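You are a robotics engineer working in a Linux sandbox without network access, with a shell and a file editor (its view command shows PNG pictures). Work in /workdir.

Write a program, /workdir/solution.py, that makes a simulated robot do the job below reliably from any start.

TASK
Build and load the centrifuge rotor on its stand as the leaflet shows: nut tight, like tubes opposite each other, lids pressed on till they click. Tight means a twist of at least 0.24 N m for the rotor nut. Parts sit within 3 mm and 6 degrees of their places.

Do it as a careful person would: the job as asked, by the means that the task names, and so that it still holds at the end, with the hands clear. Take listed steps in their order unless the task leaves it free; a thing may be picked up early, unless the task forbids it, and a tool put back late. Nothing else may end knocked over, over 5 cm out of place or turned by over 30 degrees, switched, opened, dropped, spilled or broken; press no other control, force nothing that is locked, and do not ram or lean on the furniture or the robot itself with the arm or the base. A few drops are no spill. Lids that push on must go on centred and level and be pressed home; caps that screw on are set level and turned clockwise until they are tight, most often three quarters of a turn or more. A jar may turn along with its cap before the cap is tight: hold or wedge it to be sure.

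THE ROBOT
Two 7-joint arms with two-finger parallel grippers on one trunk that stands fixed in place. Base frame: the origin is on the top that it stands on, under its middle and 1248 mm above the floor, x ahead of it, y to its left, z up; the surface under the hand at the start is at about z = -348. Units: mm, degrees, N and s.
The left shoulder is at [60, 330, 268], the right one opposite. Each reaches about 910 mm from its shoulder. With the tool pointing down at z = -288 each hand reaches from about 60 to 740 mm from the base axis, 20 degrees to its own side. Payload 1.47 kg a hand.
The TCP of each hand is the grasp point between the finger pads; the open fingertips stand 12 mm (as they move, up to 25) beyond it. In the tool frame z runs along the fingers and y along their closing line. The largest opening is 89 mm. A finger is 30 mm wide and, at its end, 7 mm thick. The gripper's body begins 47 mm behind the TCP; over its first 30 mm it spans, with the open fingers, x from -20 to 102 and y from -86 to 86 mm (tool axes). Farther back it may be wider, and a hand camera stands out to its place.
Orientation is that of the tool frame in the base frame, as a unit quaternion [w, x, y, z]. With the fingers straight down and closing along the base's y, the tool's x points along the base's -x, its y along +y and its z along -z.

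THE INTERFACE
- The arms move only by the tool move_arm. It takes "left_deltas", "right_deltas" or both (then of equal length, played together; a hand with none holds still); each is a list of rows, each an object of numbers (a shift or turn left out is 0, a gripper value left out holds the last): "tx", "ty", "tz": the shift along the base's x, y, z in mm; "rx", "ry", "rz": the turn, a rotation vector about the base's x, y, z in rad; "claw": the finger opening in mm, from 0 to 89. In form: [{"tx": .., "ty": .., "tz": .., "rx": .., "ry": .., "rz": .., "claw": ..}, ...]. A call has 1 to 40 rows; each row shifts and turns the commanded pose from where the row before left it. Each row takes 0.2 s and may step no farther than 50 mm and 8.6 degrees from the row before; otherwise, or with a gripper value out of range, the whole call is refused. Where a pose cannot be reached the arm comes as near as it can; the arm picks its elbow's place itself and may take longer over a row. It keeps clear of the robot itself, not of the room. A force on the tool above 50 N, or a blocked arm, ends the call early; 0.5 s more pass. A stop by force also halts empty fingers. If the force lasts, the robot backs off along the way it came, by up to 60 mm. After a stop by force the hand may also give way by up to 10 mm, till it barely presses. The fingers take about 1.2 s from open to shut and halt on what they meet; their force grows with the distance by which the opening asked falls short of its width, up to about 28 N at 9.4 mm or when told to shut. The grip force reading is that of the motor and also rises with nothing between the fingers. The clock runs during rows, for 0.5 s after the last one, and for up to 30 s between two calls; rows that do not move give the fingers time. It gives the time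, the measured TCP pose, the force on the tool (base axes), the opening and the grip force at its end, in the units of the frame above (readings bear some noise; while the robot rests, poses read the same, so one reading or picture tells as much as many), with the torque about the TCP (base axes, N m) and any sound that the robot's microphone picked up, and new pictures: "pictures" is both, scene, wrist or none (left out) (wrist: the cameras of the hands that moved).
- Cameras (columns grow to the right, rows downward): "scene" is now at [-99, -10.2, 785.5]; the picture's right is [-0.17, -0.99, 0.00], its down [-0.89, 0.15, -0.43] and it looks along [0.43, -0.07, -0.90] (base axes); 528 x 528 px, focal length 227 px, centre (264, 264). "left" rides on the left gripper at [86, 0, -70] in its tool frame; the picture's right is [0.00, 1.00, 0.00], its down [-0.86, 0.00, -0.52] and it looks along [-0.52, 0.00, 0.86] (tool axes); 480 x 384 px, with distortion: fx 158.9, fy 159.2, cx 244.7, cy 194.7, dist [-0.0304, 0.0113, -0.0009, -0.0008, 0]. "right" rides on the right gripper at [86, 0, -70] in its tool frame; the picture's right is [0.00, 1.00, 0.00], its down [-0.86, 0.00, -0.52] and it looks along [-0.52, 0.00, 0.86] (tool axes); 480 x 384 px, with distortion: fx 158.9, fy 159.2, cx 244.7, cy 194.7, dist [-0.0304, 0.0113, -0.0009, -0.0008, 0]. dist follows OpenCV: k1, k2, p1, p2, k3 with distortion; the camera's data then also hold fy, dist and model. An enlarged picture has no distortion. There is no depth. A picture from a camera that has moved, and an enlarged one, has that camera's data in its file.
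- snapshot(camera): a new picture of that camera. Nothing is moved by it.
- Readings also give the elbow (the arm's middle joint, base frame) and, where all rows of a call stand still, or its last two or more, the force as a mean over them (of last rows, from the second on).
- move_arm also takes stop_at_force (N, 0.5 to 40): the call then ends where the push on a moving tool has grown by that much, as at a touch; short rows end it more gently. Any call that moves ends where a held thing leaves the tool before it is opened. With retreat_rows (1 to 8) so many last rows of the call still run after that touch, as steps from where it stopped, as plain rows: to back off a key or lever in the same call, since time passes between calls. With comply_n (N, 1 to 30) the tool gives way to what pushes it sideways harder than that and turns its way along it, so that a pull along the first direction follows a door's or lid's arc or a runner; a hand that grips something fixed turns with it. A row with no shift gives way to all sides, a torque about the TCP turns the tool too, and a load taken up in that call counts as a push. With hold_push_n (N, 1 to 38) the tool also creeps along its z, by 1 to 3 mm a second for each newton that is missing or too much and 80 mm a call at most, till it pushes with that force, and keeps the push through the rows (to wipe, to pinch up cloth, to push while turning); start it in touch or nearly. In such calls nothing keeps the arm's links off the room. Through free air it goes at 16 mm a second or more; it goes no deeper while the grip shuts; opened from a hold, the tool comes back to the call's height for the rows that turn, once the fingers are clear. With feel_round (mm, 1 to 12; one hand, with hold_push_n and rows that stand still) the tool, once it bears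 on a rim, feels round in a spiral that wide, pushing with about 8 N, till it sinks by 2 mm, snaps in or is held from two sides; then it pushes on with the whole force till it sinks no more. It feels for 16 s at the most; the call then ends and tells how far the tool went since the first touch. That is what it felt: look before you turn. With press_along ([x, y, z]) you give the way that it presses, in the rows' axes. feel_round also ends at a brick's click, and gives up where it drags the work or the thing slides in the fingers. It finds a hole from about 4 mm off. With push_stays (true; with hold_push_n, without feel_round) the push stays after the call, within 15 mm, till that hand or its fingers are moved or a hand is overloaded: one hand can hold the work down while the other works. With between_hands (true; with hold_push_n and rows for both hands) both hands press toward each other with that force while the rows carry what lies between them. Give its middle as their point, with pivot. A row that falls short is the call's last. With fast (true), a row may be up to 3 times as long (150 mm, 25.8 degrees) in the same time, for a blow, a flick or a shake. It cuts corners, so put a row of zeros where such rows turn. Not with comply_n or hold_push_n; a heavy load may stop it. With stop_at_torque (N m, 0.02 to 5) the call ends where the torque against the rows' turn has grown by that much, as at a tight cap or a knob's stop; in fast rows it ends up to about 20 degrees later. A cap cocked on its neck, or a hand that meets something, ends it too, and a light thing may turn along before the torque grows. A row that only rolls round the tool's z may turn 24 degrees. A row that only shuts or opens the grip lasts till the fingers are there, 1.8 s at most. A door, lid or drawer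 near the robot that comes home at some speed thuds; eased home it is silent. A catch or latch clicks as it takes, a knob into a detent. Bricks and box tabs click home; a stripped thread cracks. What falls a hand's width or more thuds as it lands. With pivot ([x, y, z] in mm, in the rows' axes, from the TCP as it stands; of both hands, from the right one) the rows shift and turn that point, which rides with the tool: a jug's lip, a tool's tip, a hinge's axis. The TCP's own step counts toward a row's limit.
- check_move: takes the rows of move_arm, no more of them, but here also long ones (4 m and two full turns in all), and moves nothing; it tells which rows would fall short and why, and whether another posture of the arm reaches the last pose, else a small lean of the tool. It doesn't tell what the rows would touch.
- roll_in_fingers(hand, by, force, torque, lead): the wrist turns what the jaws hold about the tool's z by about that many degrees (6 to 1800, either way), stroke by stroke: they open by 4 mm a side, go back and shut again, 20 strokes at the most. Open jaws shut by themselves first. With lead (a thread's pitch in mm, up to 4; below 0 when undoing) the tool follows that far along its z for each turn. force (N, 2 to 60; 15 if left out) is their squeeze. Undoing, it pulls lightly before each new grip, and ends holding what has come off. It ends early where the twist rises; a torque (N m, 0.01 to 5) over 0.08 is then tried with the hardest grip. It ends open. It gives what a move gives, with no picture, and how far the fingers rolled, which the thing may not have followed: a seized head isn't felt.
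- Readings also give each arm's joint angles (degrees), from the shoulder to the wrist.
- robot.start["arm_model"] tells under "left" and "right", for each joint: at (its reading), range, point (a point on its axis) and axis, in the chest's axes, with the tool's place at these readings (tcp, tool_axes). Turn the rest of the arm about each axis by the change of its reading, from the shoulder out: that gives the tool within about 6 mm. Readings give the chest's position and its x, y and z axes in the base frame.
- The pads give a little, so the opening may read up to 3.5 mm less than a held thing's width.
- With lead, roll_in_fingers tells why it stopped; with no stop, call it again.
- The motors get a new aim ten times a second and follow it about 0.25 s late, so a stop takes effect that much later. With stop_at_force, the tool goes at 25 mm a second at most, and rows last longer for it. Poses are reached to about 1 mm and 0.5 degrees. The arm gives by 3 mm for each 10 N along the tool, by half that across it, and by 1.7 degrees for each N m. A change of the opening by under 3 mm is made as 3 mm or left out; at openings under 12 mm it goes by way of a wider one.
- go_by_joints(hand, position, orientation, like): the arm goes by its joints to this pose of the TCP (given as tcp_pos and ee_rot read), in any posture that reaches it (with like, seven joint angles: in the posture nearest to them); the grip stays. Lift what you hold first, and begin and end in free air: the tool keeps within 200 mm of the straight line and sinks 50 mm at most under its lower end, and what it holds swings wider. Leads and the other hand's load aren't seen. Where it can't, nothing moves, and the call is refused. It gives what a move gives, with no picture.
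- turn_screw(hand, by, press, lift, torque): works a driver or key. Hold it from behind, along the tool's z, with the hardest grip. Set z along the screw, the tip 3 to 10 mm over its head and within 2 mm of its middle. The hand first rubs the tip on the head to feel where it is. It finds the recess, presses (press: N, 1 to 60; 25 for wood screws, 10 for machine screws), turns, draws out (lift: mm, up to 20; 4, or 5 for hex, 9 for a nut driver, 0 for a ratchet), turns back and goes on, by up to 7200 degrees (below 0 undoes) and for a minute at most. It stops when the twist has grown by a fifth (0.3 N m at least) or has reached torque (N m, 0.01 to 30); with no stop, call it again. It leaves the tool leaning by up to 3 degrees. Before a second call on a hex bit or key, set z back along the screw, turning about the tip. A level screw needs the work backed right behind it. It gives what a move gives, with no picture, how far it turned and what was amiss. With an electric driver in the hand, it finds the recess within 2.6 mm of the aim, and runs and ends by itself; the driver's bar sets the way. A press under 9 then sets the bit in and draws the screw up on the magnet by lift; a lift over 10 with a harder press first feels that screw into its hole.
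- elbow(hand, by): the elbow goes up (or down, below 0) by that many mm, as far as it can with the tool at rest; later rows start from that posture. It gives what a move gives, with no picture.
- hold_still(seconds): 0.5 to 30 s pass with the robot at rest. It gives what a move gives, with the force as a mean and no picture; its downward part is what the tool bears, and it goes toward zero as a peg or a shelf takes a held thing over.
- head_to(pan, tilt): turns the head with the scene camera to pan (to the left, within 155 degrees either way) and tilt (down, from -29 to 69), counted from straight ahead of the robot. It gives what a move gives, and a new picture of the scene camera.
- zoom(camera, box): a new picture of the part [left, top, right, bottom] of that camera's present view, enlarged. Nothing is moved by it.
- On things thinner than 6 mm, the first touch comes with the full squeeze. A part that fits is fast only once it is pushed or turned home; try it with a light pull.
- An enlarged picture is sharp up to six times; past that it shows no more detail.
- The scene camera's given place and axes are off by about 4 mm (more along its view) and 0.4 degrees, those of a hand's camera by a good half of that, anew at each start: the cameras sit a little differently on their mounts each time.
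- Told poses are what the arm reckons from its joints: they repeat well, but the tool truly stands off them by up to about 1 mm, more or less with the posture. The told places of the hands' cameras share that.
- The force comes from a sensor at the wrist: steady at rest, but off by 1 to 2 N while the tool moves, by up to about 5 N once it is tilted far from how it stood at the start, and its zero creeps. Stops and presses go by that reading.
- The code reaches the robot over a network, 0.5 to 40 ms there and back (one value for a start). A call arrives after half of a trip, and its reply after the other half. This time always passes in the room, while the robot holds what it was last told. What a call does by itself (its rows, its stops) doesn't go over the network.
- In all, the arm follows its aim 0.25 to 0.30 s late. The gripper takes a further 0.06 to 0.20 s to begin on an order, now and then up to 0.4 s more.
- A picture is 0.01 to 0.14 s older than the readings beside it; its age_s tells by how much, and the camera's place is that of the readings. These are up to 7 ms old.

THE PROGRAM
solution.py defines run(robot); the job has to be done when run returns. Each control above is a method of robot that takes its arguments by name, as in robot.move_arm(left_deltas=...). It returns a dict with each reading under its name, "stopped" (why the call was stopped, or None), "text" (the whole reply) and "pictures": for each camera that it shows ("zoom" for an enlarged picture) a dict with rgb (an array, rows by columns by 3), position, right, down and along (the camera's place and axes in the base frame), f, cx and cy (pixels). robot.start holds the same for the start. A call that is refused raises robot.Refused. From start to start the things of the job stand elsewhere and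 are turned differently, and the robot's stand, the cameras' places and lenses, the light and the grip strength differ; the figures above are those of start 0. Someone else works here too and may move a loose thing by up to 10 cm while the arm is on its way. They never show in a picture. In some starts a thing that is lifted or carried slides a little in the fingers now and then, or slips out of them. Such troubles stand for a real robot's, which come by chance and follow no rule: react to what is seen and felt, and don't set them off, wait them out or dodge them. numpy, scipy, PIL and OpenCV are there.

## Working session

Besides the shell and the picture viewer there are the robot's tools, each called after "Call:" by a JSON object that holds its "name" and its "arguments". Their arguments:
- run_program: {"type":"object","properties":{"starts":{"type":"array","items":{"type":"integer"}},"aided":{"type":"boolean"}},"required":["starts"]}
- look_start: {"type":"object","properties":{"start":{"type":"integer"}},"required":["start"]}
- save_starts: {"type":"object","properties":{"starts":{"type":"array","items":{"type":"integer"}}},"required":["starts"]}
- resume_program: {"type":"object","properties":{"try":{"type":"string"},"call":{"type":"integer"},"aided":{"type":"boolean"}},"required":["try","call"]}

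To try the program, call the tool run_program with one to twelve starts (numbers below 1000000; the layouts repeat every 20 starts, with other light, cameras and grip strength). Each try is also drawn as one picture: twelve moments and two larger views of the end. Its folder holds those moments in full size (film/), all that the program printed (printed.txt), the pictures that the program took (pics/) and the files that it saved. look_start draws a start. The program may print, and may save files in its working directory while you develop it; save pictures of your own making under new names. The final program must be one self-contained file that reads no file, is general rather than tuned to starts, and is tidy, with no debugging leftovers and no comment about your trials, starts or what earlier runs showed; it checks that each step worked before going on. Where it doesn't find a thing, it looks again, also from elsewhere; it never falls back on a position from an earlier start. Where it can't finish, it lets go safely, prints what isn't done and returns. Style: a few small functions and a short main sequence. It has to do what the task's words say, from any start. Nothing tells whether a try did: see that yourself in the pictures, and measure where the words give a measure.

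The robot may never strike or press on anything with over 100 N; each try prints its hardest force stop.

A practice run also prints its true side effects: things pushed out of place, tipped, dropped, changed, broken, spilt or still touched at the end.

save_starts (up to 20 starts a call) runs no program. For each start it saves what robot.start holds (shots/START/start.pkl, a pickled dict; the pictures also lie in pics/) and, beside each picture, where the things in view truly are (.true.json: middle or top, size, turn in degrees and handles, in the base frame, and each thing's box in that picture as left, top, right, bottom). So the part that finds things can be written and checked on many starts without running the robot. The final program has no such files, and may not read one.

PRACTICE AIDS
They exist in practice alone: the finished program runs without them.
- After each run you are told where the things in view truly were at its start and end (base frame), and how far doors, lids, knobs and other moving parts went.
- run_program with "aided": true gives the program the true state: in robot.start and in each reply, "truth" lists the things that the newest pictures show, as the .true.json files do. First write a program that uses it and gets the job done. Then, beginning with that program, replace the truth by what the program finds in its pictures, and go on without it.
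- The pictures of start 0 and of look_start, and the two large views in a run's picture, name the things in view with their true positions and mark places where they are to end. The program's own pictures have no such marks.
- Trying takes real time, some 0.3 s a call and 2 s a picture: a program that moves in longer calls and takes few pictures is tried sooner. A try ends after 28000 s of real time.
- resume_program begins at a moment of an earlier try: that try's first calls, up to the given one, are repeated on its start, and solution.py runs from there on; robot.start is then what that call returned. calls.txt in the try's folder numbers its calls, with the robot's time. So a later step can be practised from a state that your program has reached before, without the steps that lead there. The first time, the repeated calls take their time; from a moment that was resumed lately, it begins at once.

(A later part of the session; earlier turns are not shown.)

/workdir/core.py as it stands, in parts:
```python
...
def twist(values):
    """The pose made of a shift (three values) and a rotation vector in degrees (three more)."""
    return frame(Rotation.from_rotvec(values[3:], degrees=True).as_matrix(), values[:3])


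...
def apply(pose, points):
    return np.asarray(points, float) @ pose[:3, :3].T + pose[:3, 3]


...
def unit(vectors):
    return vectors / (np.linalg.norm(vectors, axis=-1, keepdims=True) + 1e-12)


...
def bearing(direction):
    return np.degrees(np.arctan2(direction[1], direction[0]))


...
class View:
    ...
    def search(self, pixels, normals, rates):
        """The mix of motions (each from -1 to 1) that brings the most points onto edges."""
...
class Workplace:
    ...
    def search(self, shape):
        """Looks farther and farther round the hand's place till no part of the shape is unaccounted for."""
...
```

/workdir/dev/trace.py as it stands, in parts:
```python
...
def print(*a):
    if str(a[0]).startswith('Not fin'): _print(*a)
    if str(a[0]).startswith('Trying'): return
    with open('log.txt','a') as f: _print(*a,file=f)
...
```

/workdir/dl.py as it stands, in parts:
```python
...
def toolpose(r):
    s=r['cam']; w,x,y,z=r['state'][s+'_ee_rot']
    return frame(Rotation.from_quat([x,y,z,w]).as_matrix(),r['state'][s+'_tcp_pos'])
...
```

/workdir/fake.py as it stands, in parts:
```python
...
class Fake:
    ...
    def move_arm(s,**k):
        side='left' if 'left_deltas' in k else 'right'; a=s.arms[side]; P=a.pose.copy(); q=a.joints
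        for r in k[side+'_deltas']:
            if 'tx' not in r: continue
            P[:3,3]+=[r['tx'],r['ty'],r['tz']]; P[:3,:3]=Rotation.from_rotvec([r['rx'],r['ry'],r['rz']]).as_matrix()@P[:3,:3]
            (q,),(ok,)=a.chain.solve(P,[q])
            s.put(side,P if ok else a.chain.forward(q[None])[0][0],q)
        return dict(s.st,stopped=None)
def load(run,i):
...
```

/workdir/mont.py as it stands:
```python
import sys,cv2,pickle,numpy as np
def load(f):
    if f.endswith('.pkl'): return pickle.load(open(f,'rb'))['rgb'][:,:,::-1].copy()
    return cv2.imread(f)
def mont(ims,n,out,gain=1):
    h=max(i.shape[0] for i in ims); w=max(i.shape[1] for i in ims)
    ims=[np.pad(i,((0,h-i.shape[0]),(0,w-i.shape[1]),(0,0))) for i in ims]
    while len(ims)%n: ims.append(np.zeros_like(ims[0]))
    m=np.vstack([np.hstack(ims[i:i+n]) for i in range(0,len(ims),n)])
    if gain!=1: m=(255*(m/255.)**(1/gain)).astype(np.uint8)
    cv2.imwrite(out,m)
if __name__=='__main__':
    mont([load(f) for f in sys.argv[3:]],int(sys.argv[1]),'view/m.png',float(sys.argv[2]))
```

```bash
cd /workdir && python3 - <<'E'
import pickle,numpy as np
np.set_printoptions(suppress=True,precision=1,linewidth=200)
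for i in (2,3,4,5):
    d=pickle.load(open(f'runs/025_start21/state{i}.pkl','rb'))
    print(i,d['n'],[(p[:3,3].round().tolist(),round(float(np.degrees(np.arccos(np.clip(p[2,2],-1,1))))),round(float(r),2)) for n,p,r in d['loose'] if n=='bucket'])
print([(n,p[:3,3].round().tolist(),round(float(r),2)) for n,p,r in d['loose'] if n!='bucket'])
print(d['room'])
E
cat dl.py; cat fake.py; cat t_sim.py
```

```text
2 251 [([248.0, 408.0, -0.0], 0, 0.75), ([161.0, 467.0, 0.0], 0, 0.73), ([371.0, 366.0, 0.0], 0, 0.76)]
3 334 [([248.0, 408.0, -0.0], 0, 0.75), ([161.0, 467.0, 0.0], 0, 0.73), ([112.0, 225.0, -1.0], 0, 0.79)]
4 483 [([300.0, 499.0, 23.0], 90, 0.8), ([167.0, 495.0, 25.0], 91, 0.44)]
5 794 [([-1.0, 33.0, -0.0], 0, 0.36)]
[('wide tube', [219.0, -489.0, -1.0], 0.64), ('wide adapter', [239.0, -337.0, -1.0], 0.59), ('wide adapter', [368.0, -330.0, -1.0], 0.58), ('slim adapter', [460.0, -286.0, -1.0], 0.57), ('slim adapter', [124.0, -229.0, -1.0], 0.54), ('lid', [140.0, -149.0, -0.0], 0.33), ('slim tube', [276.0, -406.0, 5.0], 0.68), ('wide tube', [299.0, -494.0, -0.0], 0.61), ('lid', [315.0, -195.0, -0.0], 0.71), ('lid', [226.0, -157.0, 0.0], 0.75)]
{'bench': np.float64(-0.37540089596664944), 'edge': np.float64(521.4730638099259), 'free_side': -1, 'shelf_top': np.float64(350.62459910403334), 'columns': [(60, 330, 55, 330), (60, -330, 55, 330), (0, 0, 45, 900)]}
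import pickle, numpy as np, cv2, glob
from core import *
from mont import mont
np.set_printoptions(suppress=True,precision=2,linewidth=200)
def recs(d):
    out=[]
    with open(d+'/rec.pkl','rb') as f:
        while True:
            try: r=pickle.load(f)
            except EOFError: break
            r['pic']['rgb']=cv2.imdecode(r['pic']['rgb'],1); out.append(r)
    return out
def draw(pic,view,items,gam=1.3):
    im=(255*(pic['rgb'][:,:,::-1]/255.)**(1/gam)).astype(np.uint8).copy()
    for sh,pose in items:
        _,px,n=view.edges(sh,pose)
        if len(px)==0: continue
        o,t=view.offsets(px,n)
        for p,g in zip(px,t*np.exp(-o**2/2)):
            im[int(round(p[1])),int(round(p[0]))]=(0,255,0) if g>.3 else (0,0,255)
    return im
def toolpose(r):
    s=r['cam']; w,x,y,z=r['state'][s+'_ee_rot']
    return frame(Rotation.from_quat([x,y,z,w]).as_matrix(),r['state'][s+'_tcp_pos'])
SH={'rotor stand':STAND,'rotor yoke':YOKE,'rotor nut':NUT,'rotor bucket':BUCKET,'slim bore adapter':SLIM_ADAPTER,'wide bore adapter':WIDE_ADAPTER,'slim culture tube':SLIM_TUBE,'wide culture tube':WIDE_TUBE,'bucket lid':LID}
def tpose(t): return at(turn(Z,t['yaw']),[*t['centre'][:2],t['foot_top_z'][0]])
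def alltruth(R):
    th={}
    for r in R:
        for t in r['truth'] or []: th[(t['name'],tuple(t['centre']))]=t
    return list(th.values())
import re
def corrections(d):
    out={}
    if glob.glob(d+'/*_cal.npy'): return {s:twist(np.load(f'{d}/{s}_cal.npy')[:6]) for s in ('left','right')}
    for m in re.finditer(r'calibrate \((\w+) .*corr \[(.*?)\]',open(d+'/log.txt').read()): out[m[1]]=twist(np.array(m[2].split(),float))
    return out
def mkview(r,C):
    v=View(r['pic'],C.get(r['cam'],np.eye(4))); v.blockers=[(toolpose(r),finger_solids(r['state'][r['cam']+'_width']))]; return v
"""offline kinematic stand-in, built from a saved run state"""
from core import *
import core,pickle
np.set_printoptions(suppress=True,precision=0,linewidth=200)
class Fake:
    class Refused(Exception): pass
    def __init__(s,start): s.start=start; s.st=dict(start); s.ch={x:Chain(start,x) for x in('left','right')}; s.n=0; s.gap=99; s.path=[]
    def put(s,side,pose,q):
        x,y,z,w=Rotation.from_matrix(pose[:3,:3]).as_quat(); s.st.update({side+'_ee_rot':[w,x,y,z],side+'_tcp_pos':pose[:3,3].copy(),side+'_joint angles':np.degrees(q),'stopped':None})
        s.gap=min(s.gap,s.arms[side].clearance(q[None])[0]); s.path.append((side,q)); return dict(s.st)
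    def go_by_joints(s,hand,position,orientation,like):
        s.n+=1; w,x,y,z=orientation; return s.put(hand,frame(Rotation.from_quat([x,y,z,w]).as_matrix(),position),np.radians(like))
    def move_arm(s,**k):
        side='left' if 'left_deltas' in k else 'right'; a=s.arms[side]; P=a.pose.copy(); q=a.joints
        for r in k[side+'_deltas']:
            if 'tx' not in r: continue
            P[:3,3]+=[r['tx'],r['ty'],r['tz']]; P[:3,:3]=Rotation.from_rotvec([r['rx'],r['ry'],r['rz']]).as_matrix()@P[:3,:3]
            (q,),(ok,)=a.chain.solve(P,[q])
            s.put(side,P if ok else a.chain.forward(q[None])[0][0],q)
        return dict(s.st,stopped=None)
def load(run,i):
    d=pickle.load(open(f'runs/{run}/state{i}.pkl','rb')); rb=Fake(d['start']); s=Workplace.__new__(Workplace)
    s.arms=[Arm(rb,x) for x in('left','right')]; rb.arms={a.side:a for a in s.arms}
    s.room=Room(**d['room']); s.stand=d['stand']; s.rack=d['rack']; s.tried=[]; s.sites=d['sites']; s.active=s.arms[d['active']]
    for a,x in zip(s.arms,d['arms']): a.correction,a.stand,a.mount,a.lens,a.size=x; a.room=s.room
    if hasattr(s,'link'): s.link()
    steps=leaflet(); names={x.name:x for x in KIT}; s.loose=[Part(names[n],p,r) for n,p,r in d['loose']]; s.built=steps[:i]
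    for st,seat in zip(steps,d['seats']): st.put=seat
    return rb,s,steps
"""offline: whole motion sequence from a saved state with a kinematic fake robot"""
import sys,time
from fake import *
class Done(Exception): pass
def nolook(arm): raise Done
core.look_at_held=nolook
for run in sys.argv[1:]:
    rb,pl,steps=load(run,0); t0=time.time()
    import os
    for k in range(1,18):
        if os.path.exists(f'runs/{run}/state{k}.pkl'):
            for n,p,r in pickle.load(open(f'runs/{run}/state{k}.pkl','rb'))['loose']:
                q=Part({x.name:x for x in KIT}[n],p,r)
                if not pl.near(q) and len(pl.known(q.shape))<KIT[q.shape] and not q.tilt(): pl.loose.append(q)
    for i,step in enumerate(steps):
        sh=step.shape
        if not pl.known(sh): print('no',sh.name); pl.built.append(step); continue
        for attempt in range(4):
            cost,arm,grip,part=min([(*choose_grip(pl,part,step),part) for part in pl.known(sh)],key=lambda c:c[0]); rb.gap=99; n0=rb.n; msg=''; tool=part.pose@grip; q=q2=0
            pl.tried.append((arm,tool))
            try:
                pl.use(arm); arm.travel(tool,180-grip[2,3]); arm.glide(tool); q=np.degrees(arm.joints); arm.held=Part(sh,inverse(grip)); rb.st[arm.side+'_width']=sh.width; rb.st['text']=''; arm.glide(shift(z=70)@arm.pose)
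                try: hover(pl,arm,step)
                except Done: pass
                t=aligned(arm.stand@step.seat,arm.pose@arm.held.pose,sh.symmetry)@grip; arm.glide(shift(z=HOVER-step.seat[2,3])@t); arm.glide(t); q2=np.degrees(arm.joints); arm.glide(arm.pose@shift(z=-45))
            except Setback as e: msg=str(e)
            arm.held=None
            if msg or cost>8 or rb.gap<15 or len(sys.argv)==2: print(f'  {sh.name} {part.pose[:2,3]} {arm.side} cost {cost:.1f} yaw {bearing(tool[:3,0]):.0f} lean {np.degrees(np.arcsin(tool[2,0])):.0f} gap {rb.gap:.0f} legs {rb.n-n0} {q} {q2} {msg}')
            if not msg: break
        pl.loose.remove(part); pl.built.append(step)
    print(run,'legs',rb.n,'cpu %.0f'%(time.time()-t0))
    if len(sys.argv)==2:
        for a in pl.arms: a.park(); print(np.degrees(a.joints))
```

```bash
cd /workdir && for d in runs/018* runs/024* runs/025*; do f=$d/log.txt; [ -f $f ] && echo "$d: $(grep -E 'lower_into_seat.*bucket|since the first touch' $f | sed -E 's/.*since the first touch.*/F/; s/.*\((left|right).*short (.*)/\2/' | tr -d ' ' | tr '\n' ' ')"; done; sed -n '298,331p' runs/025_start21/state.txt | cut -c1-110
```

```text
runs/018_start1: 0.4 2.0 
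runs/018_start10: 0.4 0.2 -0.3 0.5 
runs/018_start11: 0.8 0.4 0.5 0.4 
runs/018_start13: 0.4 -0.0 0.5 -0.2 
runs/018_start15: 0.4 -0.1 -0.1 -0.3 
runs/018_start17: 0.4 0.2 0.3 -0.2 
runs/018_start18: 0.3 0.3 0.6 0.0 
runs/018_start19: 0.0 0.6 0.8 0.5 
runs/018_start4: 0.3 0.8 0.7 0.7 
runs/018_start5: 0.5 0.3 -0.3 -0.3 
runs/018_start6: 0.2 0.0 0.2 0.2 
runs/018_start8: 0.4 0.8 0.6 2.7 
runs/024_start0: F -0.5 0.1 0.4 0.2 
runs/024_start1: 0.4 2.5 0.0 0.5 
runs/024_start12: 0.8 0.5 F 2.6 -0.3 
runs/024_start14: F 0.2 0.3 0.5 -0.3 
runs/024_start16: 0.2 0.4 0.5 -0.7 
runs/024_start2: F 
runs/024_start21: 0.2 3.2 6.1 2.4 0.5 0.3 
runs/024_start26: -0.0 0.5 0.4 2.7 
runs/024_start3: F 0.3 0.5 -0.5 0.8 F F F F 
runs/024_start39: F 0.2 0.4 0.7 0.5 
runs/024_start7: 0.2 0.5 0.4 0.2 
runs/024_start9: 0.2 0.4 0.5 0.4 
runs/025_start1: F 0.3 0.6 -0.1 0.6 
runs/025_start2: 0.3 0.5 0.6 -0.2 
runs/025_start21: F 4.3 4.6 0.6 0.4 3.4 5.3 F -0.2 
runs/025_start24: -0.1 0.5 -0.0 -0.5 
runs/025_start25: 0.9 0.5 1.0 0.7 
runs/025_start27: 
runs/025_start28: F 0.2 -0.4 F 0.1 0.3 
runs/025_start3: 0.2 0.4 0.5 -0.2 
runs/025_start41: 4.5 4.5 3.5 5.0 -1.1 0.8 0.2 0.8 
runs/025_start7: 
298 zoom look_at_held None None None None None None None None None
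299 zoom measure None None None None None None None None None
300 move_arm lower_into_seat 568.5 [177.7, 69.2, 275.9] 47.3 27.7 [0.5, 0.4, -1.8] [-129.0, -849.9, 339.9] 88.
301 move_arm lower_into_seat 571.3 [177.6, 69.3, 220.5] 47.3 27.3 [0.2, -0.1, -2.0] [-129.1, -849.9, 340.0] 88
302 move_arm lower_into_seat 572.2 [178.5, 69.2, 213.7] 47.3 27.6 [0.2, 0.0, -1.6] [-129.1, -849.9, 339.9] 88.
303 move_arm lower_into_seat 576.4 [178.6, 70.2, 136.0] 46.9 26.7 [0.2, 0.1, -1.8] [-129.1, -849.9, 339.9] 88.
304 move_arm lower_into_seat 585.9 [178.3, 72.2, 131.3] 46.9 27.1 [-0.5, 0.0, 0.6] [-129.1, -849.9, 339.9] 88.
305 go_by_joints  586.9 [177.9, 72.4, 183.0] 46.9 26.7 [0.1, 0.3, -1.7] [-129.1, -849.9, 339.9] 88.9 0.1 [0.3,
306 go_by_joints  587.9 [178.0, 72.7, 234.9] 46.9 26.6 [0.2, 0.1, -2.1] [-129.1, -849.9, 339.9] 88.9 0.1 [0.5,
307 go_by_joints  588.9 [178.0, 72.5, 309.8] 46.9 27.2 [0.4, 0.2, -2.0] [-129.1, -849.9, 340.0] 88.9 0.0 [0.4,
308 go_by_joints  589.8 [210.8, 82.2, 309.7] 46.9 27.1 [0.1, 0.1, -1.7] [-129.1, -849.9, 340.0] 88.9 0.1 [0.4,
309 go_by_joints  590.7 [210.6, 82.3, 276.3] 46.9 26.4 [0.7, 0.1, -2.0] [-129.1, -849.9, 339.9] 88.9 0.1 [0.4,
310 move_arm  591.5 [210.6, 82.2, 275.8] 46.9 26.6 [0.3, 0.0, -2.0] [-129.1, -849.9, 339.9] 88.9 0.0 [0.5, 0.0
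311 zoom look_at_held None None None None None None None None None
312 zoom measure None None None None None None None None None
313 move_arm lower_into_seat 592.7 [178.7, 70.0, 277.0] 46.9 27.1 [0.5, -0.1, -1.7] [-129.0, -849.9, 339.9] 88
314 move_arm lower_into_seat 595.5 [180.0, 70.0, 222.9] 46.9 26.4 [0.2, 0.4, -1.3] [-129.1, -849.9, 339.9] 88.
315 move_arm lower_into_seat 596.5 [179.9, 69.8, 215.2] 46.9 26.7 [0.9, 0.0, -1.6] [-129.1, -849.9, 339.9] 88.
316 move_arm lower_into_seat 600.8 [179.3, 70.1, 133.8] 46.9 26.6 [-1.1, 0.7, -1.3] [-129.1, -849.9, 339.9] 88
317 move_arm lower_into_seat 602.0 [179.1, 70.2, 133.5] 46.9 27.4 [0.3, 1.4, -2.0] [-129.1, -849.9, 339.9] 88.
318 go_by_joints  603.2 [179.0, 70.0, 185.7] 46.9 26.6 [0.3, 0.4, -1.9] [-129.0, -849.9, 339.9] 88.9 0.1 [0.4,
319 go_by_joints  604.2 [178.7, 70.5, 236.6] 46.9 26.6 [0.4, 0.2, -1.9] [-129.1, -849.9, 340.0] 88.9 0.1 [0.3,
320 go_by_joints  605.2 [179.3, 70.5, 310.5] 46.9 26.3 [0.6, 0.0, -1.9] [-129.0, -849.9, 340.0] 88.9 0.1 [0.4,
321 go_by_joints  606.1 [212.7, 81.2, 310.3] 46.9 27.0 [0.4, -0.1, -1.9] [-129.1, -849.9, 339.9] 88.9 0.1 [0.5
322 go_by_joints  607.0 [212.8, 81.3, 277.4] 46.9 26.5 [0.5, 0.3, -2.0] [-129.1, -849.9, 339.9] 88.9 0.2 [0.4,
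323 move_arm  607.8 [212.6, 81.2, 277.7] 46.9 27.0 [0.4, 0.2, -1.7] [-129.1, -849.9, 339.9] 88.9 0.0 [0.4, 0.2
324 zoom look_at_held None None None None None None None None None
325 zoom measure None None None None None None None None None
326 move_arm lower_into_seat 609.2 [176.8, 70.9, 277.7] 46.9 26.7 [0.5, 0.0, -1.8] [-129.1, -849.9, 339.9] 88.
327 move_arm lower_into_seat 612.0 [177.8, 69.3, 224.0] 46.9 26.6 [0.3, 0.0, -1.5] [-129.1, -849.9, 339.9] 88.
328 move_arm lower_into_seat 613.0 [178.1, 70.4, 215.7] 46.9 26.9 [0.4, 0.4, -1.7] [-129.1, -849.9, 339.9] 88.
329 move_arm lower_into_seat 617.2 [178.5, 70.5, 134.0] 46.9 26.9 [-0.1, 1.4, -0.7] [-129.1, -849.9, 339.9] 88
330 move_arm lower_into_seat 618.7 [178.6, 70.3, 130.0] 46.9 26.6 [0.3, 0.8, 0.1] [-129.1, -849.9, 340.0] 88.9
331 move_arm  620.0 [178.6, 70.5, 130.0] 62.5 0.0 [0.5, 0.0, -0.2] [-129.1, -849.9, 340.0] 88.9 0.1 [0.4, 0.0,
```

```bash
cd /workdir && cat > t_yaw.py <<'E'
from dl import *
import sys
for d in sys.argv[1:]:
    d='runs/'+d; txt=open(d+'/log.txt').read().split('\n')
    R={}
    with open(d+'/rec.pkl','rb') as f:
        while True:
            try: r=pickle.load(f)
            except EOFError: break
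            r['pic']=None; R[r['n']]=r
    for i,l in enumerate(txt):
        if 'lower_into_seat' in l and '[bucket]' in l:
            j=max(k for k in range(i) if 'look_at_held' in txt[k]); h=txt[j]; m=txt[j+1]
            n=int(re.match(r'#(\d+)',h)[1]); r=R[n]; T=toolpose(r)
            H=T@twist(np.array(re.search(r'<bucket \[(.*?)\]',h)[1].split(),float))
            Yk=twist(np.array(re.search(r'<yoke \[(.*?)\]',m)[1].split(),float))
            tb=[t for t in r['truth'] if t['name']=='rotor bucket']; ty=[t for t in (r['truth']+R[n+1]['truth']) if t['name']=='rotor yoke']
            if not tb or not ty: continue
            tb=min(tb,key=lambda t:np.linalg.norm(np.array(t['centre'])-apply(H,44*Z))); ty=ty[0]
            w=lambda a,p:(a+p/2)%p-p/2
            eb=apply(H,44*Z)-tb['centre']; ey=apply(Yk,14*Z)-ty['centre']
            G=twist(np.array(re.search(r'\[bucket\] \[(.*?)\]',l)[1].split(),float)); rad=unit(np.r_[(G-Yk)[:2,3],0]); tan=np.cross(Z,rad)
            print(d[5:],n,'short',l.split('short')[1],'dyaw b %.1f y %.1f'%(w(bearing(H[:3,0])-tb['yaw'],90),w(bearing(Yk[:3,0])-ty['yaw'],90)),'rad %.1f tan %.1f z %.1f'%((eb-ey)@rad,(eb-ey)@tan,(eb-ey)[2]),'tilt',tb['tilt'],'toolx vs rad %.0f'%w(bearing(T[:3,0])-bearing(rad),360))
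E
export OMP_NUM_THREADS=1 OPENBLAS_NUM_THREADS=1; python3 t_yaw.py 025_start21 025_start41 024_start21 025_start1 024_start12 024_start26 025_start28 025_start25 018_start8
```

```text
025_start21 298 short  4.3 dyaw b 0.0 y 0.5 rad 0.0 tan 0.5 z 0.7 tilt 0 toolx vs rad 105
025_start21 311 short  4.6 dyaw b 0.5 y 0.5 rad 0.2 tan 0.7 z 2.9 tilt 1 toolx vs rad 105
025_start21 324 short  0.6 dyaw b -0.2 y -0.1 rad 0.4 tan 0.3 z 1.3 tilt 1 toolx vs rad 102
025_start21 474 short  0.4 dyaw b -0.0 y -0.1 rad -0.0 tan 0.2 z 1.1 tilt 0 toolx vs rad 90
025_start21 754 short  3.4 dyaw b 0.5 y -0.2 rad 0.8 tan 0.4 z 0.8 tilt 0 toolx vs rad 134
025_start21 769 short  5.3 dyaw b -4.3 y -0.2 rad 0.8 tan -0.1 z 0.1 tilt 3 toolx vs rad 135
025_start21 784 short  -0.2 dyaw b -4.8 y -0.2 rad 1.2 tan -0.1 z 0.3 tilt 3 toolx vs rad 133
025_start41 275 short  4.5 dyaw b 0.6 y 0.7 rad 0.7 tan -0.1 z 0.7 tilt 0 toolx vs rad 90
025_start41 288 short  4.5 dyaw b 0.1 y 0.7 rad 1.0 tan 0.1 z 0.9 tilt 0 toolx vs rad 90
025_start41 303 short  3.5 dyaw b -0.2 y 0.7 rad 0.6 tan 0.7 z 0.2 tilt 1 toolx vs rad -90
025_start41 341 short  5.0 dyaw b 0.4 y 0.8 rad 0.3 tan 0.7 z 0.6 tilt 0 toolx vs rad -89
025_start41 354 short  -1.1 dyaw b 0.9 y 0.8 rad 0.6 tan 1.2 z -0.7 tilt 0 toolx vs rad -90
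025_start41 387 short  0.8 dyaw b -0.1 y 0.7 rad -0.0 tan 0.4 z 0.7 tilt 0 toolx vs rad 60
025_start41 424 short  0.2 dyaw b 1.8 y 0.9 rad 0.9 tan 0.1 z 0.6 tilt 0 toolx vs rad 135
025_start41 454 short  0.8 dyaw b -0.2 y 0.7 rad 0.5 tan 0.4 z 0.4 tilt 0 toolx vs rad -105
024_start21 294 short  0.2 dyaw b -0.1 y -0.2 rad -0.1 tan 0.2 z 0.7 tilt 0 toolx vs rad -75
024_start21 328 short  3.2 dyaw b 1.4 y -0.2 rad 0.7 tan 0.5 z -0.0 tilt 0 toolx vs rad 150
024_start21 343 short  6.1 dyaw b 3.1 y -0.1 rad 0.4 tan 0.0 z -0.1 tilt 1 toolx vs rad 148
024_start21 358 short  2.4 dyaw b 1.4 y -0.1 rad 0.8 tan -0.5 z 0.8 tilt 6 toolx vs rad 150
024_start21 421 short  0.5 dyaw b 0.2 y -0.2 rad 0.1 tan -0.1 z 0.2 tilt 0 toolx vs rad -91
024_start21 499 short  0.3 dyaw b -0.2 y -0.3 rad 0.8 tan -1.1 z 0.7 tilt 1 toolx vs rad 90
025_start1 300 short  0.3 dyaw b 0.6 y -0.4 rad 1.0 tan -0.7 z 0.7 tilt 0 toolx vs rad 105
025_start1 334 short  0.6 dyaw b -0.1 y -0.4 rad 0.1 tan 0.1 z 0.7 tilt 0 toolx vs rad 60
025_start1 371 short  -0.1 dyaw b 1.2 y -0.4 rad 0.2 tan -0.5 z 0.3 tilt 0 toolx vs rad 135
025_start1 401 short  0.6 dyaw b -0.7 y -0.3 rad 0.8 tan 0.3 z 0.5 tilt 0 toolx vs rad -105
024_start12 269 short  0.8 dyaw b -1.2 y -0.9 rad 1.8 tan -2.1 z 1.5 tilt 0 toolx vs rad -90
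024_start12 300 short  0.5 dyaw b -1.7 y -1.0 rad -0.9 tan -1.0 z 0.9 tilt 0 toolx vs rad 90
024_start12 371 short  2.6 dyaw b -9.2 y -1.0 rad -0.8 tan -2.2 z 0.3 tilt 0 toolx vs rad 60
024_start12 435 short  -0.3 dyaw b -1.4 y -1.9 rad 0.5 tan -2.7 z -0.4 tilt 0 toolx vs rad 90
024_start26 275 short  -0.0 dyaw b -0.5 y 0.0 rad 0.2 tan 0.3 z -0.1 tilt 0 toolx vs rad -90
024_start26 306 short  0.5 dyaw b 0.7 y 0.0 rad 0.1 tan -0.7 z 0.9 tilt 0 toolx vs rad 90
024_start26 337 short  0.4 dyaw b 0.1 y -0.0 rad 0.4 tan -0.2 z 0.2 tilt 0 toolx vs rad -90
024_start26 376 short  2.7 dyaw b -1.4 y -0.0 rad 0.3 tan 0.2 z 1.0 tilt 1 toolx vs rad 30
025_start28 280 short  0.2 dyaw b 0.3 y -0.0 rad -0.1 tan 0.5 z 0.6 tilt 0 toolx vs rad -90
025_start28 312 short  -0.4 dyaw b 0.3 y -0.1 rad 0.7 tan -1.4 z -0.4 tilt 0 toolx vs rad 90
025_start28 348 short  0.1 dyaw b -5.3 y -0.1 rad 0.4 tan 0.5 z 0.9 tilt 0 toolx vs rad 90
025_start28 379 short  0.3 dyaw b 1.0 y -0.0 rad 0.1 tan -0.1 z 1.1 tilt 0 toolx vs rad -75
025_start25 270 short  0.9 dyaw b 0.1 y -0.2 rad 0.5 tan 1.0 z 0.8 tilt 0 toolx vs rad -90
025_start25 302 short  0.5 dyaw b 0.7 y -0.3 rad 0.5 tan -1.2 z 1.2 tilt 0 toolx vs rad 90
025_start25 337 short  1.0 dyaw b -0.0 y -0.2 rad 0.8 tan 0.4 z 0.8 tilt 0 toolx vs rad -90
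025_start25 374 short  0.7 dyaw b 1.3 y -0.3 rad -0.5 tan -0.3 z 1.3 tilt 0 toolx vs rad -45
018_start8 255 short  0.4 dyaw b -0.0 y 0.3 rad 0.6 tan -0.6 z 0.5 tilt 0 toolx vs rad 90
018_start8 286 short  0.8 dyaw b 0.8 y 0.3 rad 0.1 tan 0.3 z 1.0 tilt 0 toolx vs rad -89
018_start8 320 short  0.6 dyaw b -0.1 y 0.4 rad 0.2 tan 0.9 z 1.0 tilt 0 toolx vs rad -90
018_start8 368 short  2.7 dyaw b 1.1 y 0.3 rad 1.0 tan 0.4 z 0.7 tilt 0 toolx vs rad 75
```

```bash
cd /workdir && grep -nE "lower_into_seat" runs/025_start41/log.txt | head -8 | cut -c1-150; grep -nE "lower_into_seat.*bucket" runs/024_start21/log.txt | cut -c1-150; grep -nE "lower_into_seat.*bucket" runs/025_start21/log.txt | cut -c1-150; sed -n '276,282p' runs/025_start41/state.txt | cut -c1-110;  sed -n '278,281p' runs/025_start41/calls.txt | cut -c1-260; cat dev/probe.py | head -20
```

```text
30:#189 lower_into_seat (right [yoke] [186.18  -0.48  84.35   0.     0.    96.36]) ->  short -0.1
37:#230 lower_into_seat (left [nut] [ 185.94   -1.46  111.66   -0.     -0.   -127.96]) ->  short -0.4
50:#281 lower_into_seat (left [bucket] [178.28  68.91  29.05   0.     0.    96.73]) ->  short 4.5
53:#294 lower_into_seat (left [bucket] [178.34  68.87  29.28   0.     0.    96.73]) ->  short 4.5
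56:#309 lower_into_seat (left [bucket] [177.36  69.24  28.88   0.     0.   -83.27]) ->  short 3.5
64:#347 lower_into_seat (left [bucket] [177.12  69.5   28.9    0.     0.   -83.17]) ->  short 5.0
67:#359 lower_into_seat (left [bucket] [177.4   69.27  29.13   0.     0.   -83.19]) ->  short -1.1
74:#392 lower_into_seat (left [bucket] [193.   -72.17  28.98   0.     0.   -83.27]) ->  short 0.8
51:#299 lower_into_seat (left [bucket] [ 257.75    7.45   29.25   -0.     -0.   -173.21]) ->  short 0.2
58:#334 lower_into_seat (left [bucket] [115.78  -9.42  29.83   0.     0.     6.85]) ->  short 3.2
61:#349 lower_into_seat (left [bucket] [115.74  -9.5   29.74   0.     0.     6.89]) ->  short 6.1
64:#364 lower_into_seat (left [bucket] [115.94  -9.6   29.77   0.     0.     6.86]) ->  short 2.4
81:#426 lower_into_seat (left [bucket] [177.99  69.92  29.32   0.     0.   -83.22]) ->  short 0.5
103:#504 lower_into_seat (right [bucket] [195.86 -71.98  27.85   0.     0.    96.67]) ->  short 0.3
52:#304 lower_into_seat (left [bucket] [178.72  69.47  29.99   0.     0.    96.46]) ->  short 4.3
55:#317 lower_into_seat (left [bucket] [178.73  69.36  30.1    0.     0.    96.46]) ->  short 4.6
58:#330 lower_into_seat (left [bucket] [177.89  69.6   30.12   0.     0.    96.88]) ->  short 0.6
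97:#479 lower_into_seat (left [bucket] [194.3  -71.63  29.9    0.     0.    96.89]) ->  short 0.4
132:#760 lower_into_seat (right [bucket] [ 116.53   -9.26   28.96   -0.     -0.   -173.19]) ->  short 3.4
135:#775 lower_into_seat (right [bucket] [ 116.36   -9.34   29.05   -0.     -0.   -173.2 ]) ->  short 5.3
139:#790 lower_into_seat (right [bucket] [ 116.42   -9.27   29.09   -0.     -0.   -173.18]) ->  short -0.2
276 zoom measure None None None None None None None None None
277 move_arm lower_into_seat 510.3 [178.1, 68.8, 274.3] 47.9 27.1 [-0.5, 0.3, -2.2] [-129.8, -850.8, 341.8] 88
278 move_arm lower_into_seat 513.1 [178.7, 68.4, 218.8] 47.9 27.0 [-0.1, 0.4, -2.0] [-129.9, -850.8, 341.8] 88
279 move_arm lower_into_seat 514.0 [177.6, 69.1, 211.8] 47.9 27.4 [-0.2, 0.3, -2.0] [-129.9, -850.8, 341.8] 88
280 move_arm lower_into_seat 518.2 [178.0, 69.6, 129.7] 47.9 27.6 [-0.3, 0.7, -2.3] [-129.9, -850.8, 341.8] 88
281 move_arm lower_into_seat 519.4 [177.7, 69.3, 130.0] 47.9 27.3 [-0.1, 0.4, -2.2] [-129.9, -850.8, 341.8] 88
282 go_by_joints  520.4 [177.3, 69.9, 182.4] 47.9 27.6 [0.0, 0.4, -2.4] [-129.9, -850.8, 341.8] 88.9 0.1 [-0.2
278 513.1 s move_arm
279 514.0 s move_arm
280 518.2 s move_arm
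281 519.4 s move_arm
import re
def _row(a,b):
    way=b[:3,3]-a[:3,3]; spin=Rotation.from_matrix(b[:3,:3]@a[:3,:3].T).as_rotvec()
    return dict(zip(("tx","ty","tz","rx","ry","rz"),np.r_[way,spin].tolist()))
def _run(robot):
    place=Workplace(robot); L,R=place.arms; raw=robot.r
    away=unit(np.array([51,-105,0.]))
    def probe(arm,tag):
        arm.travel(at(pointing_down(-64,-20),[230,110,310])); _print(tag,np.degrees(arm.joints).round())
        for yaw in (-100,-64,-30,0):
            out=[]
            for lean in (-10,-20,-30,-40):
                tool=at(pointing_down(yaw,lean),[111,225,99]); P=[arm.pose,at(tool,arm.pose[:3,3]),shift(*(away*70+[30,0,40]))@tool,tool]+[shift(z=20*k)@tool for k in range(1,11)]
                t=raw.check_move(**{arm.side+'_deltas':[_row(a,b) for a,b in pairwise(P)]})['text']
                m=re.search(r'\(row (\d+): ([^;]*);',t); out.append(f"{lean}: "+(f"z{99+20*(int(m[1])-3)} {m[2][-22:]}" if m else t[:20]))
            _print(tag,yaw,' | '.join(out))
    L.park(); R.claw(64); probe(R,'R')
    L.travel(at(pointing_down(120),[-100,720,420])); _print('L out',np.degrees(L.joints).round()); probe(R,'R2')
    R.park(); L.claw(64); probe(L,'L')
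```

```bash
cd /workdir && cat > solution.py <<'E'
import numpy as np
def run(robot):
    s=robot.start
    side=min(('left','right'),key=lambda a:s[a+'_width'])
    def show(tag,r):
        p=np.array(r[side+'_tcp_pos'])
        print(tag,p,r[side+'_width'],r[side+'_ft_force'],[(t['centre'],t['yaw'],t['tilt']) for t in r['truth'] if 'rotor bucket'==t['name'] and np.linalg.norm(np.array(t['centre'])-p)<80])
    show('before',robot.move_arm(**{side+'_deltas':[{}]},pictures='wrist'))
    show('open',robot.move_arm(**{side+'_deltas':[{'claw':62.},{}]},pictures='both'))
    show('later',robot.move_arm(**{side+'_deltas':[{'tz':15.}]*3},pictures='both'))
    raise SystemExit(1)
E
```

```text
(no output)
```

Call:
{"name": "resume_program", "arguments": {"try": "025_start41", "call": 280, "aided": true}}

```text
start 41: the program crashed; ended at 521 s after 3 calls; force stops 0; side effects: none; picture: runs/026_start41/film.png
truly, at the start (base frame, mm): rotor stand middle [186.0, -1.0, 64.0], turned -83.0 degrees; rotor yoke middle [257.0, 210.0, 14.0], turned -90.0 degrees; wide bore adapter middle [237.0, -336.0, 48.0], turned -176.0 degrees; wide culture tube middle [217.0, -488.0, 58.0], turned 121.0 degrees; rotor bucket middle [111.0, 225.0, 44.0], turned -119.0 degrees; slim bore adapter middle [122.0, -228.0, 48.0], turned 61.0 degrees; slim culture tube middle [274.0, -405.0, 65.0], turned -90.0 degrees; rotor bucket middle [370.0, 365.0, 44.0], turned 170.0 degrees; wide bore adapter middle [365.0, -329.0, 48.0], turned 27.0 degrees; wide culture tube middle [297.0, -492.0, 58.0], turned 29.0 degrees; rotor bucket middle [247.0, 407.0, 44.0], turned 5.0 degrees; slim bore adapter middle [457.0, -285.0, 48.0], turned -53.0 degrees; slim culture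 tube middle [386.0, -405.0, 65.0], turned -90.0 degrees; rotor nut middle [349.0, 480.0, 10.0], turned -111.0 degrees; bucket lid middle [138.0, -149.0, 27.0], turned -75.0 degrees; bucket lid middle [208.0, -243.0, 27.0], turned 111.0 degrees
truly, at the end (base frame, mm): rotor stand middle [186.0, -1.0, 64.0], turned -83.0 degrees; rotor yoke middle [186.0, -1.0, 98.0], turned -84.0 degrees; rotor bucket middle [160.0, 467.0, 44.0], turned 144.0 degrees; wide bore adapter middle [237.0, -336.0, 48.0], turned -176.0 degrees; wide culture tube middle [217.0, -488.0, 58.0], turned 121.0 degrees; rotor bucket middle [111.0, 225.0, 44.0], turned -119.0 degrees; slim bore adapter middle [122.0, -228.0, 48.0], turned 61.0 degrees; slim culture tube middle [274.0, -405.0, 65.0], turned -90.0 degrees; rotor bucket middle [177.0, 70.0, 74.0], turned 96.0 degrees; wide bore adapter middle [365.0, -329.0, 48.0], turned 27.0 degrees; wide culture tube middle [297.0, -492.0, 58.0], turned 29.0 degrees; rotor bucket middle [247.0, 407.0, 44.0], turned 5.0 degrees; slim bore adapter middle [457.0, -285.0, 48.0], turned -53.0 degrees; slim culture tube middle [386.0, -405.0, 65.0], turned -90.0 degrees; rotor nut middle [186.0, -1.0, 122.0], turned 111.0 degrees; bucket lid middle [138.0, -149.0, 27.0], turned -75.0 degrees
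before [177.4  69.9 130.1] 47.9 [-0.2, 0.6, -2.1] [([177.0, 70.0, 78.0], 96.0, 0)]
open [177.4  69.9 130.1] 62.3 [-0.4, 0.4, -0.8] [([177.0, 70.0, 74.0], 96.0, 0)]
later [177.9  69.6 175.6] 62.3 [0.0, 0.4, -1.0] []
```

```bash
cd /workdir; python3 - <<'E'
import glob,re,collections
S=collections.defaultdict(list)
for f in sorted(glob.glob('runs/0[12][458]_*/log.txt')):
    if '/014' in f or '/015' in f: continue
    F=False
    for l in open(f):
        if 'since the first touch' in l: F=True
        m=re.search(r'lower_into_seat \((\w+) \[([a-z ]+)\].*short (.*)',l)
        if m:
            S[m[2]].append((float(m[3]),F,f[5:-8])); F=False
for k,v in S.items(): print(k,len(v),'feel',sum(x[1] for x in v),[x for x in v if x[0]>1.5])
E
grep -h '!!' runs/018*/log.txt runs/024*/log.txt runs/025*/log.txt | sed -E 's/^#[0-9]+ !! //; s/\[.*//; s/: stopped.*//' | sort | uniq -c | sort -rn
```

```text
yoke 39 feel 7 [(18.3, False, '018_start18'), (17.3, False, '018_start19'), (18.8, False, '018_start19'), (17.4, False, '018_start19'), (17.8, False, '018_start8'), (2.5, False, '025_start2')]
nut 33 feel 0 []
bucket 131 feel 4 [(2.0, False, '018_start1'), (2.7, False, '018_start8'), (2.5, False, '024_start1'), (2.6, True, '024_start12'), (3.2, False, '024_start21'), (6.1, False, '024_start21'), (2.4, False, '024_start21'), (2.7, False, '024_start26'), (4.3, True, '025_start21'), (4.6, False, '025_start21'), (3.4, False, '025_start21'), (5.3, False, '025_start21'), (4.5, False, '025_start41'), (4.5, False, '025_start41'), (3.5, False, '025_start41'), (5.0, False, '025_start41')]
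slim adapter 58 feel 0 []
wide adapter 57 feel 0 [(1.6, False, '025_start41')]
slim tube 81 feel 4 [(48.8, True, '024_start3'), (12.1, True, '024_start3'), (109.4, False, '024_start3'), (108.4, False, '024_start3'), (109.2, False, '024_start3'), (108.7, False, '024_start3'), (108.4, False, '024_start3'), (108.5, False, '024_start3'), (108.6, False, '024_start3'), (108.7, False, '024_start3'), (108.7, False, '024_start3'), (108.6, False, '024_start3'), (108.3, False, '024_start3'), (108.3, False, '024_start3'), (108.4, False, '024_start3'), (108.5, False, '024_start3'), (108.3, False, '024_start3'), (108.4, False, '024_start3'), (108.6, False, '024_start3'), (108.4, False, '024_start3'), (108.4, False, '024_start3'), (108.7, False, '024_start3'), (109.2, False, '024_start3'), (105.1, False, '024_start3'), (30.9, True, '024_start3'), (79.3, True, '024_start3')]
wide tube 54 feel 0 []
lid 105 feel 0 [(1.6, False, '025_start3')]
     60 the left arm finds no way to 
     56 the right arm finds no way to 
     13 the nut is out of reach
     10 the bucket slipped out of the fingers
      8 the slim tube doesn't go in
      7 the bucket is not where it was
      6 the wide tube slipped out of the fingers
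      6 the left hand was stopped
      5 the slim tube is out of reach
      5 the nut is not where it was
      4 the left hand camera doesn't see the stand well
      4 the bucket is turned
      3 the yoke is not where it was
      3 the wide adapter slipped out of the fingers
      3 the bucket is out of reach
      3 something is in the way of the fingers at the wide adapter
      3 something is in the way of the fingers at the bucket
      2 something is in the way of the bucket
      1 the yoke doesn't go in
      1 the wide tube is not where it was
      1 the slim tube doesn't sit in its place
      1 the right hand was stopped
      1 the left arm was stopped on its way
      1 the bucket doesn't go in
      1 something is in the way of the slim tube
      1 something is in the way of the fingers at the lid
```

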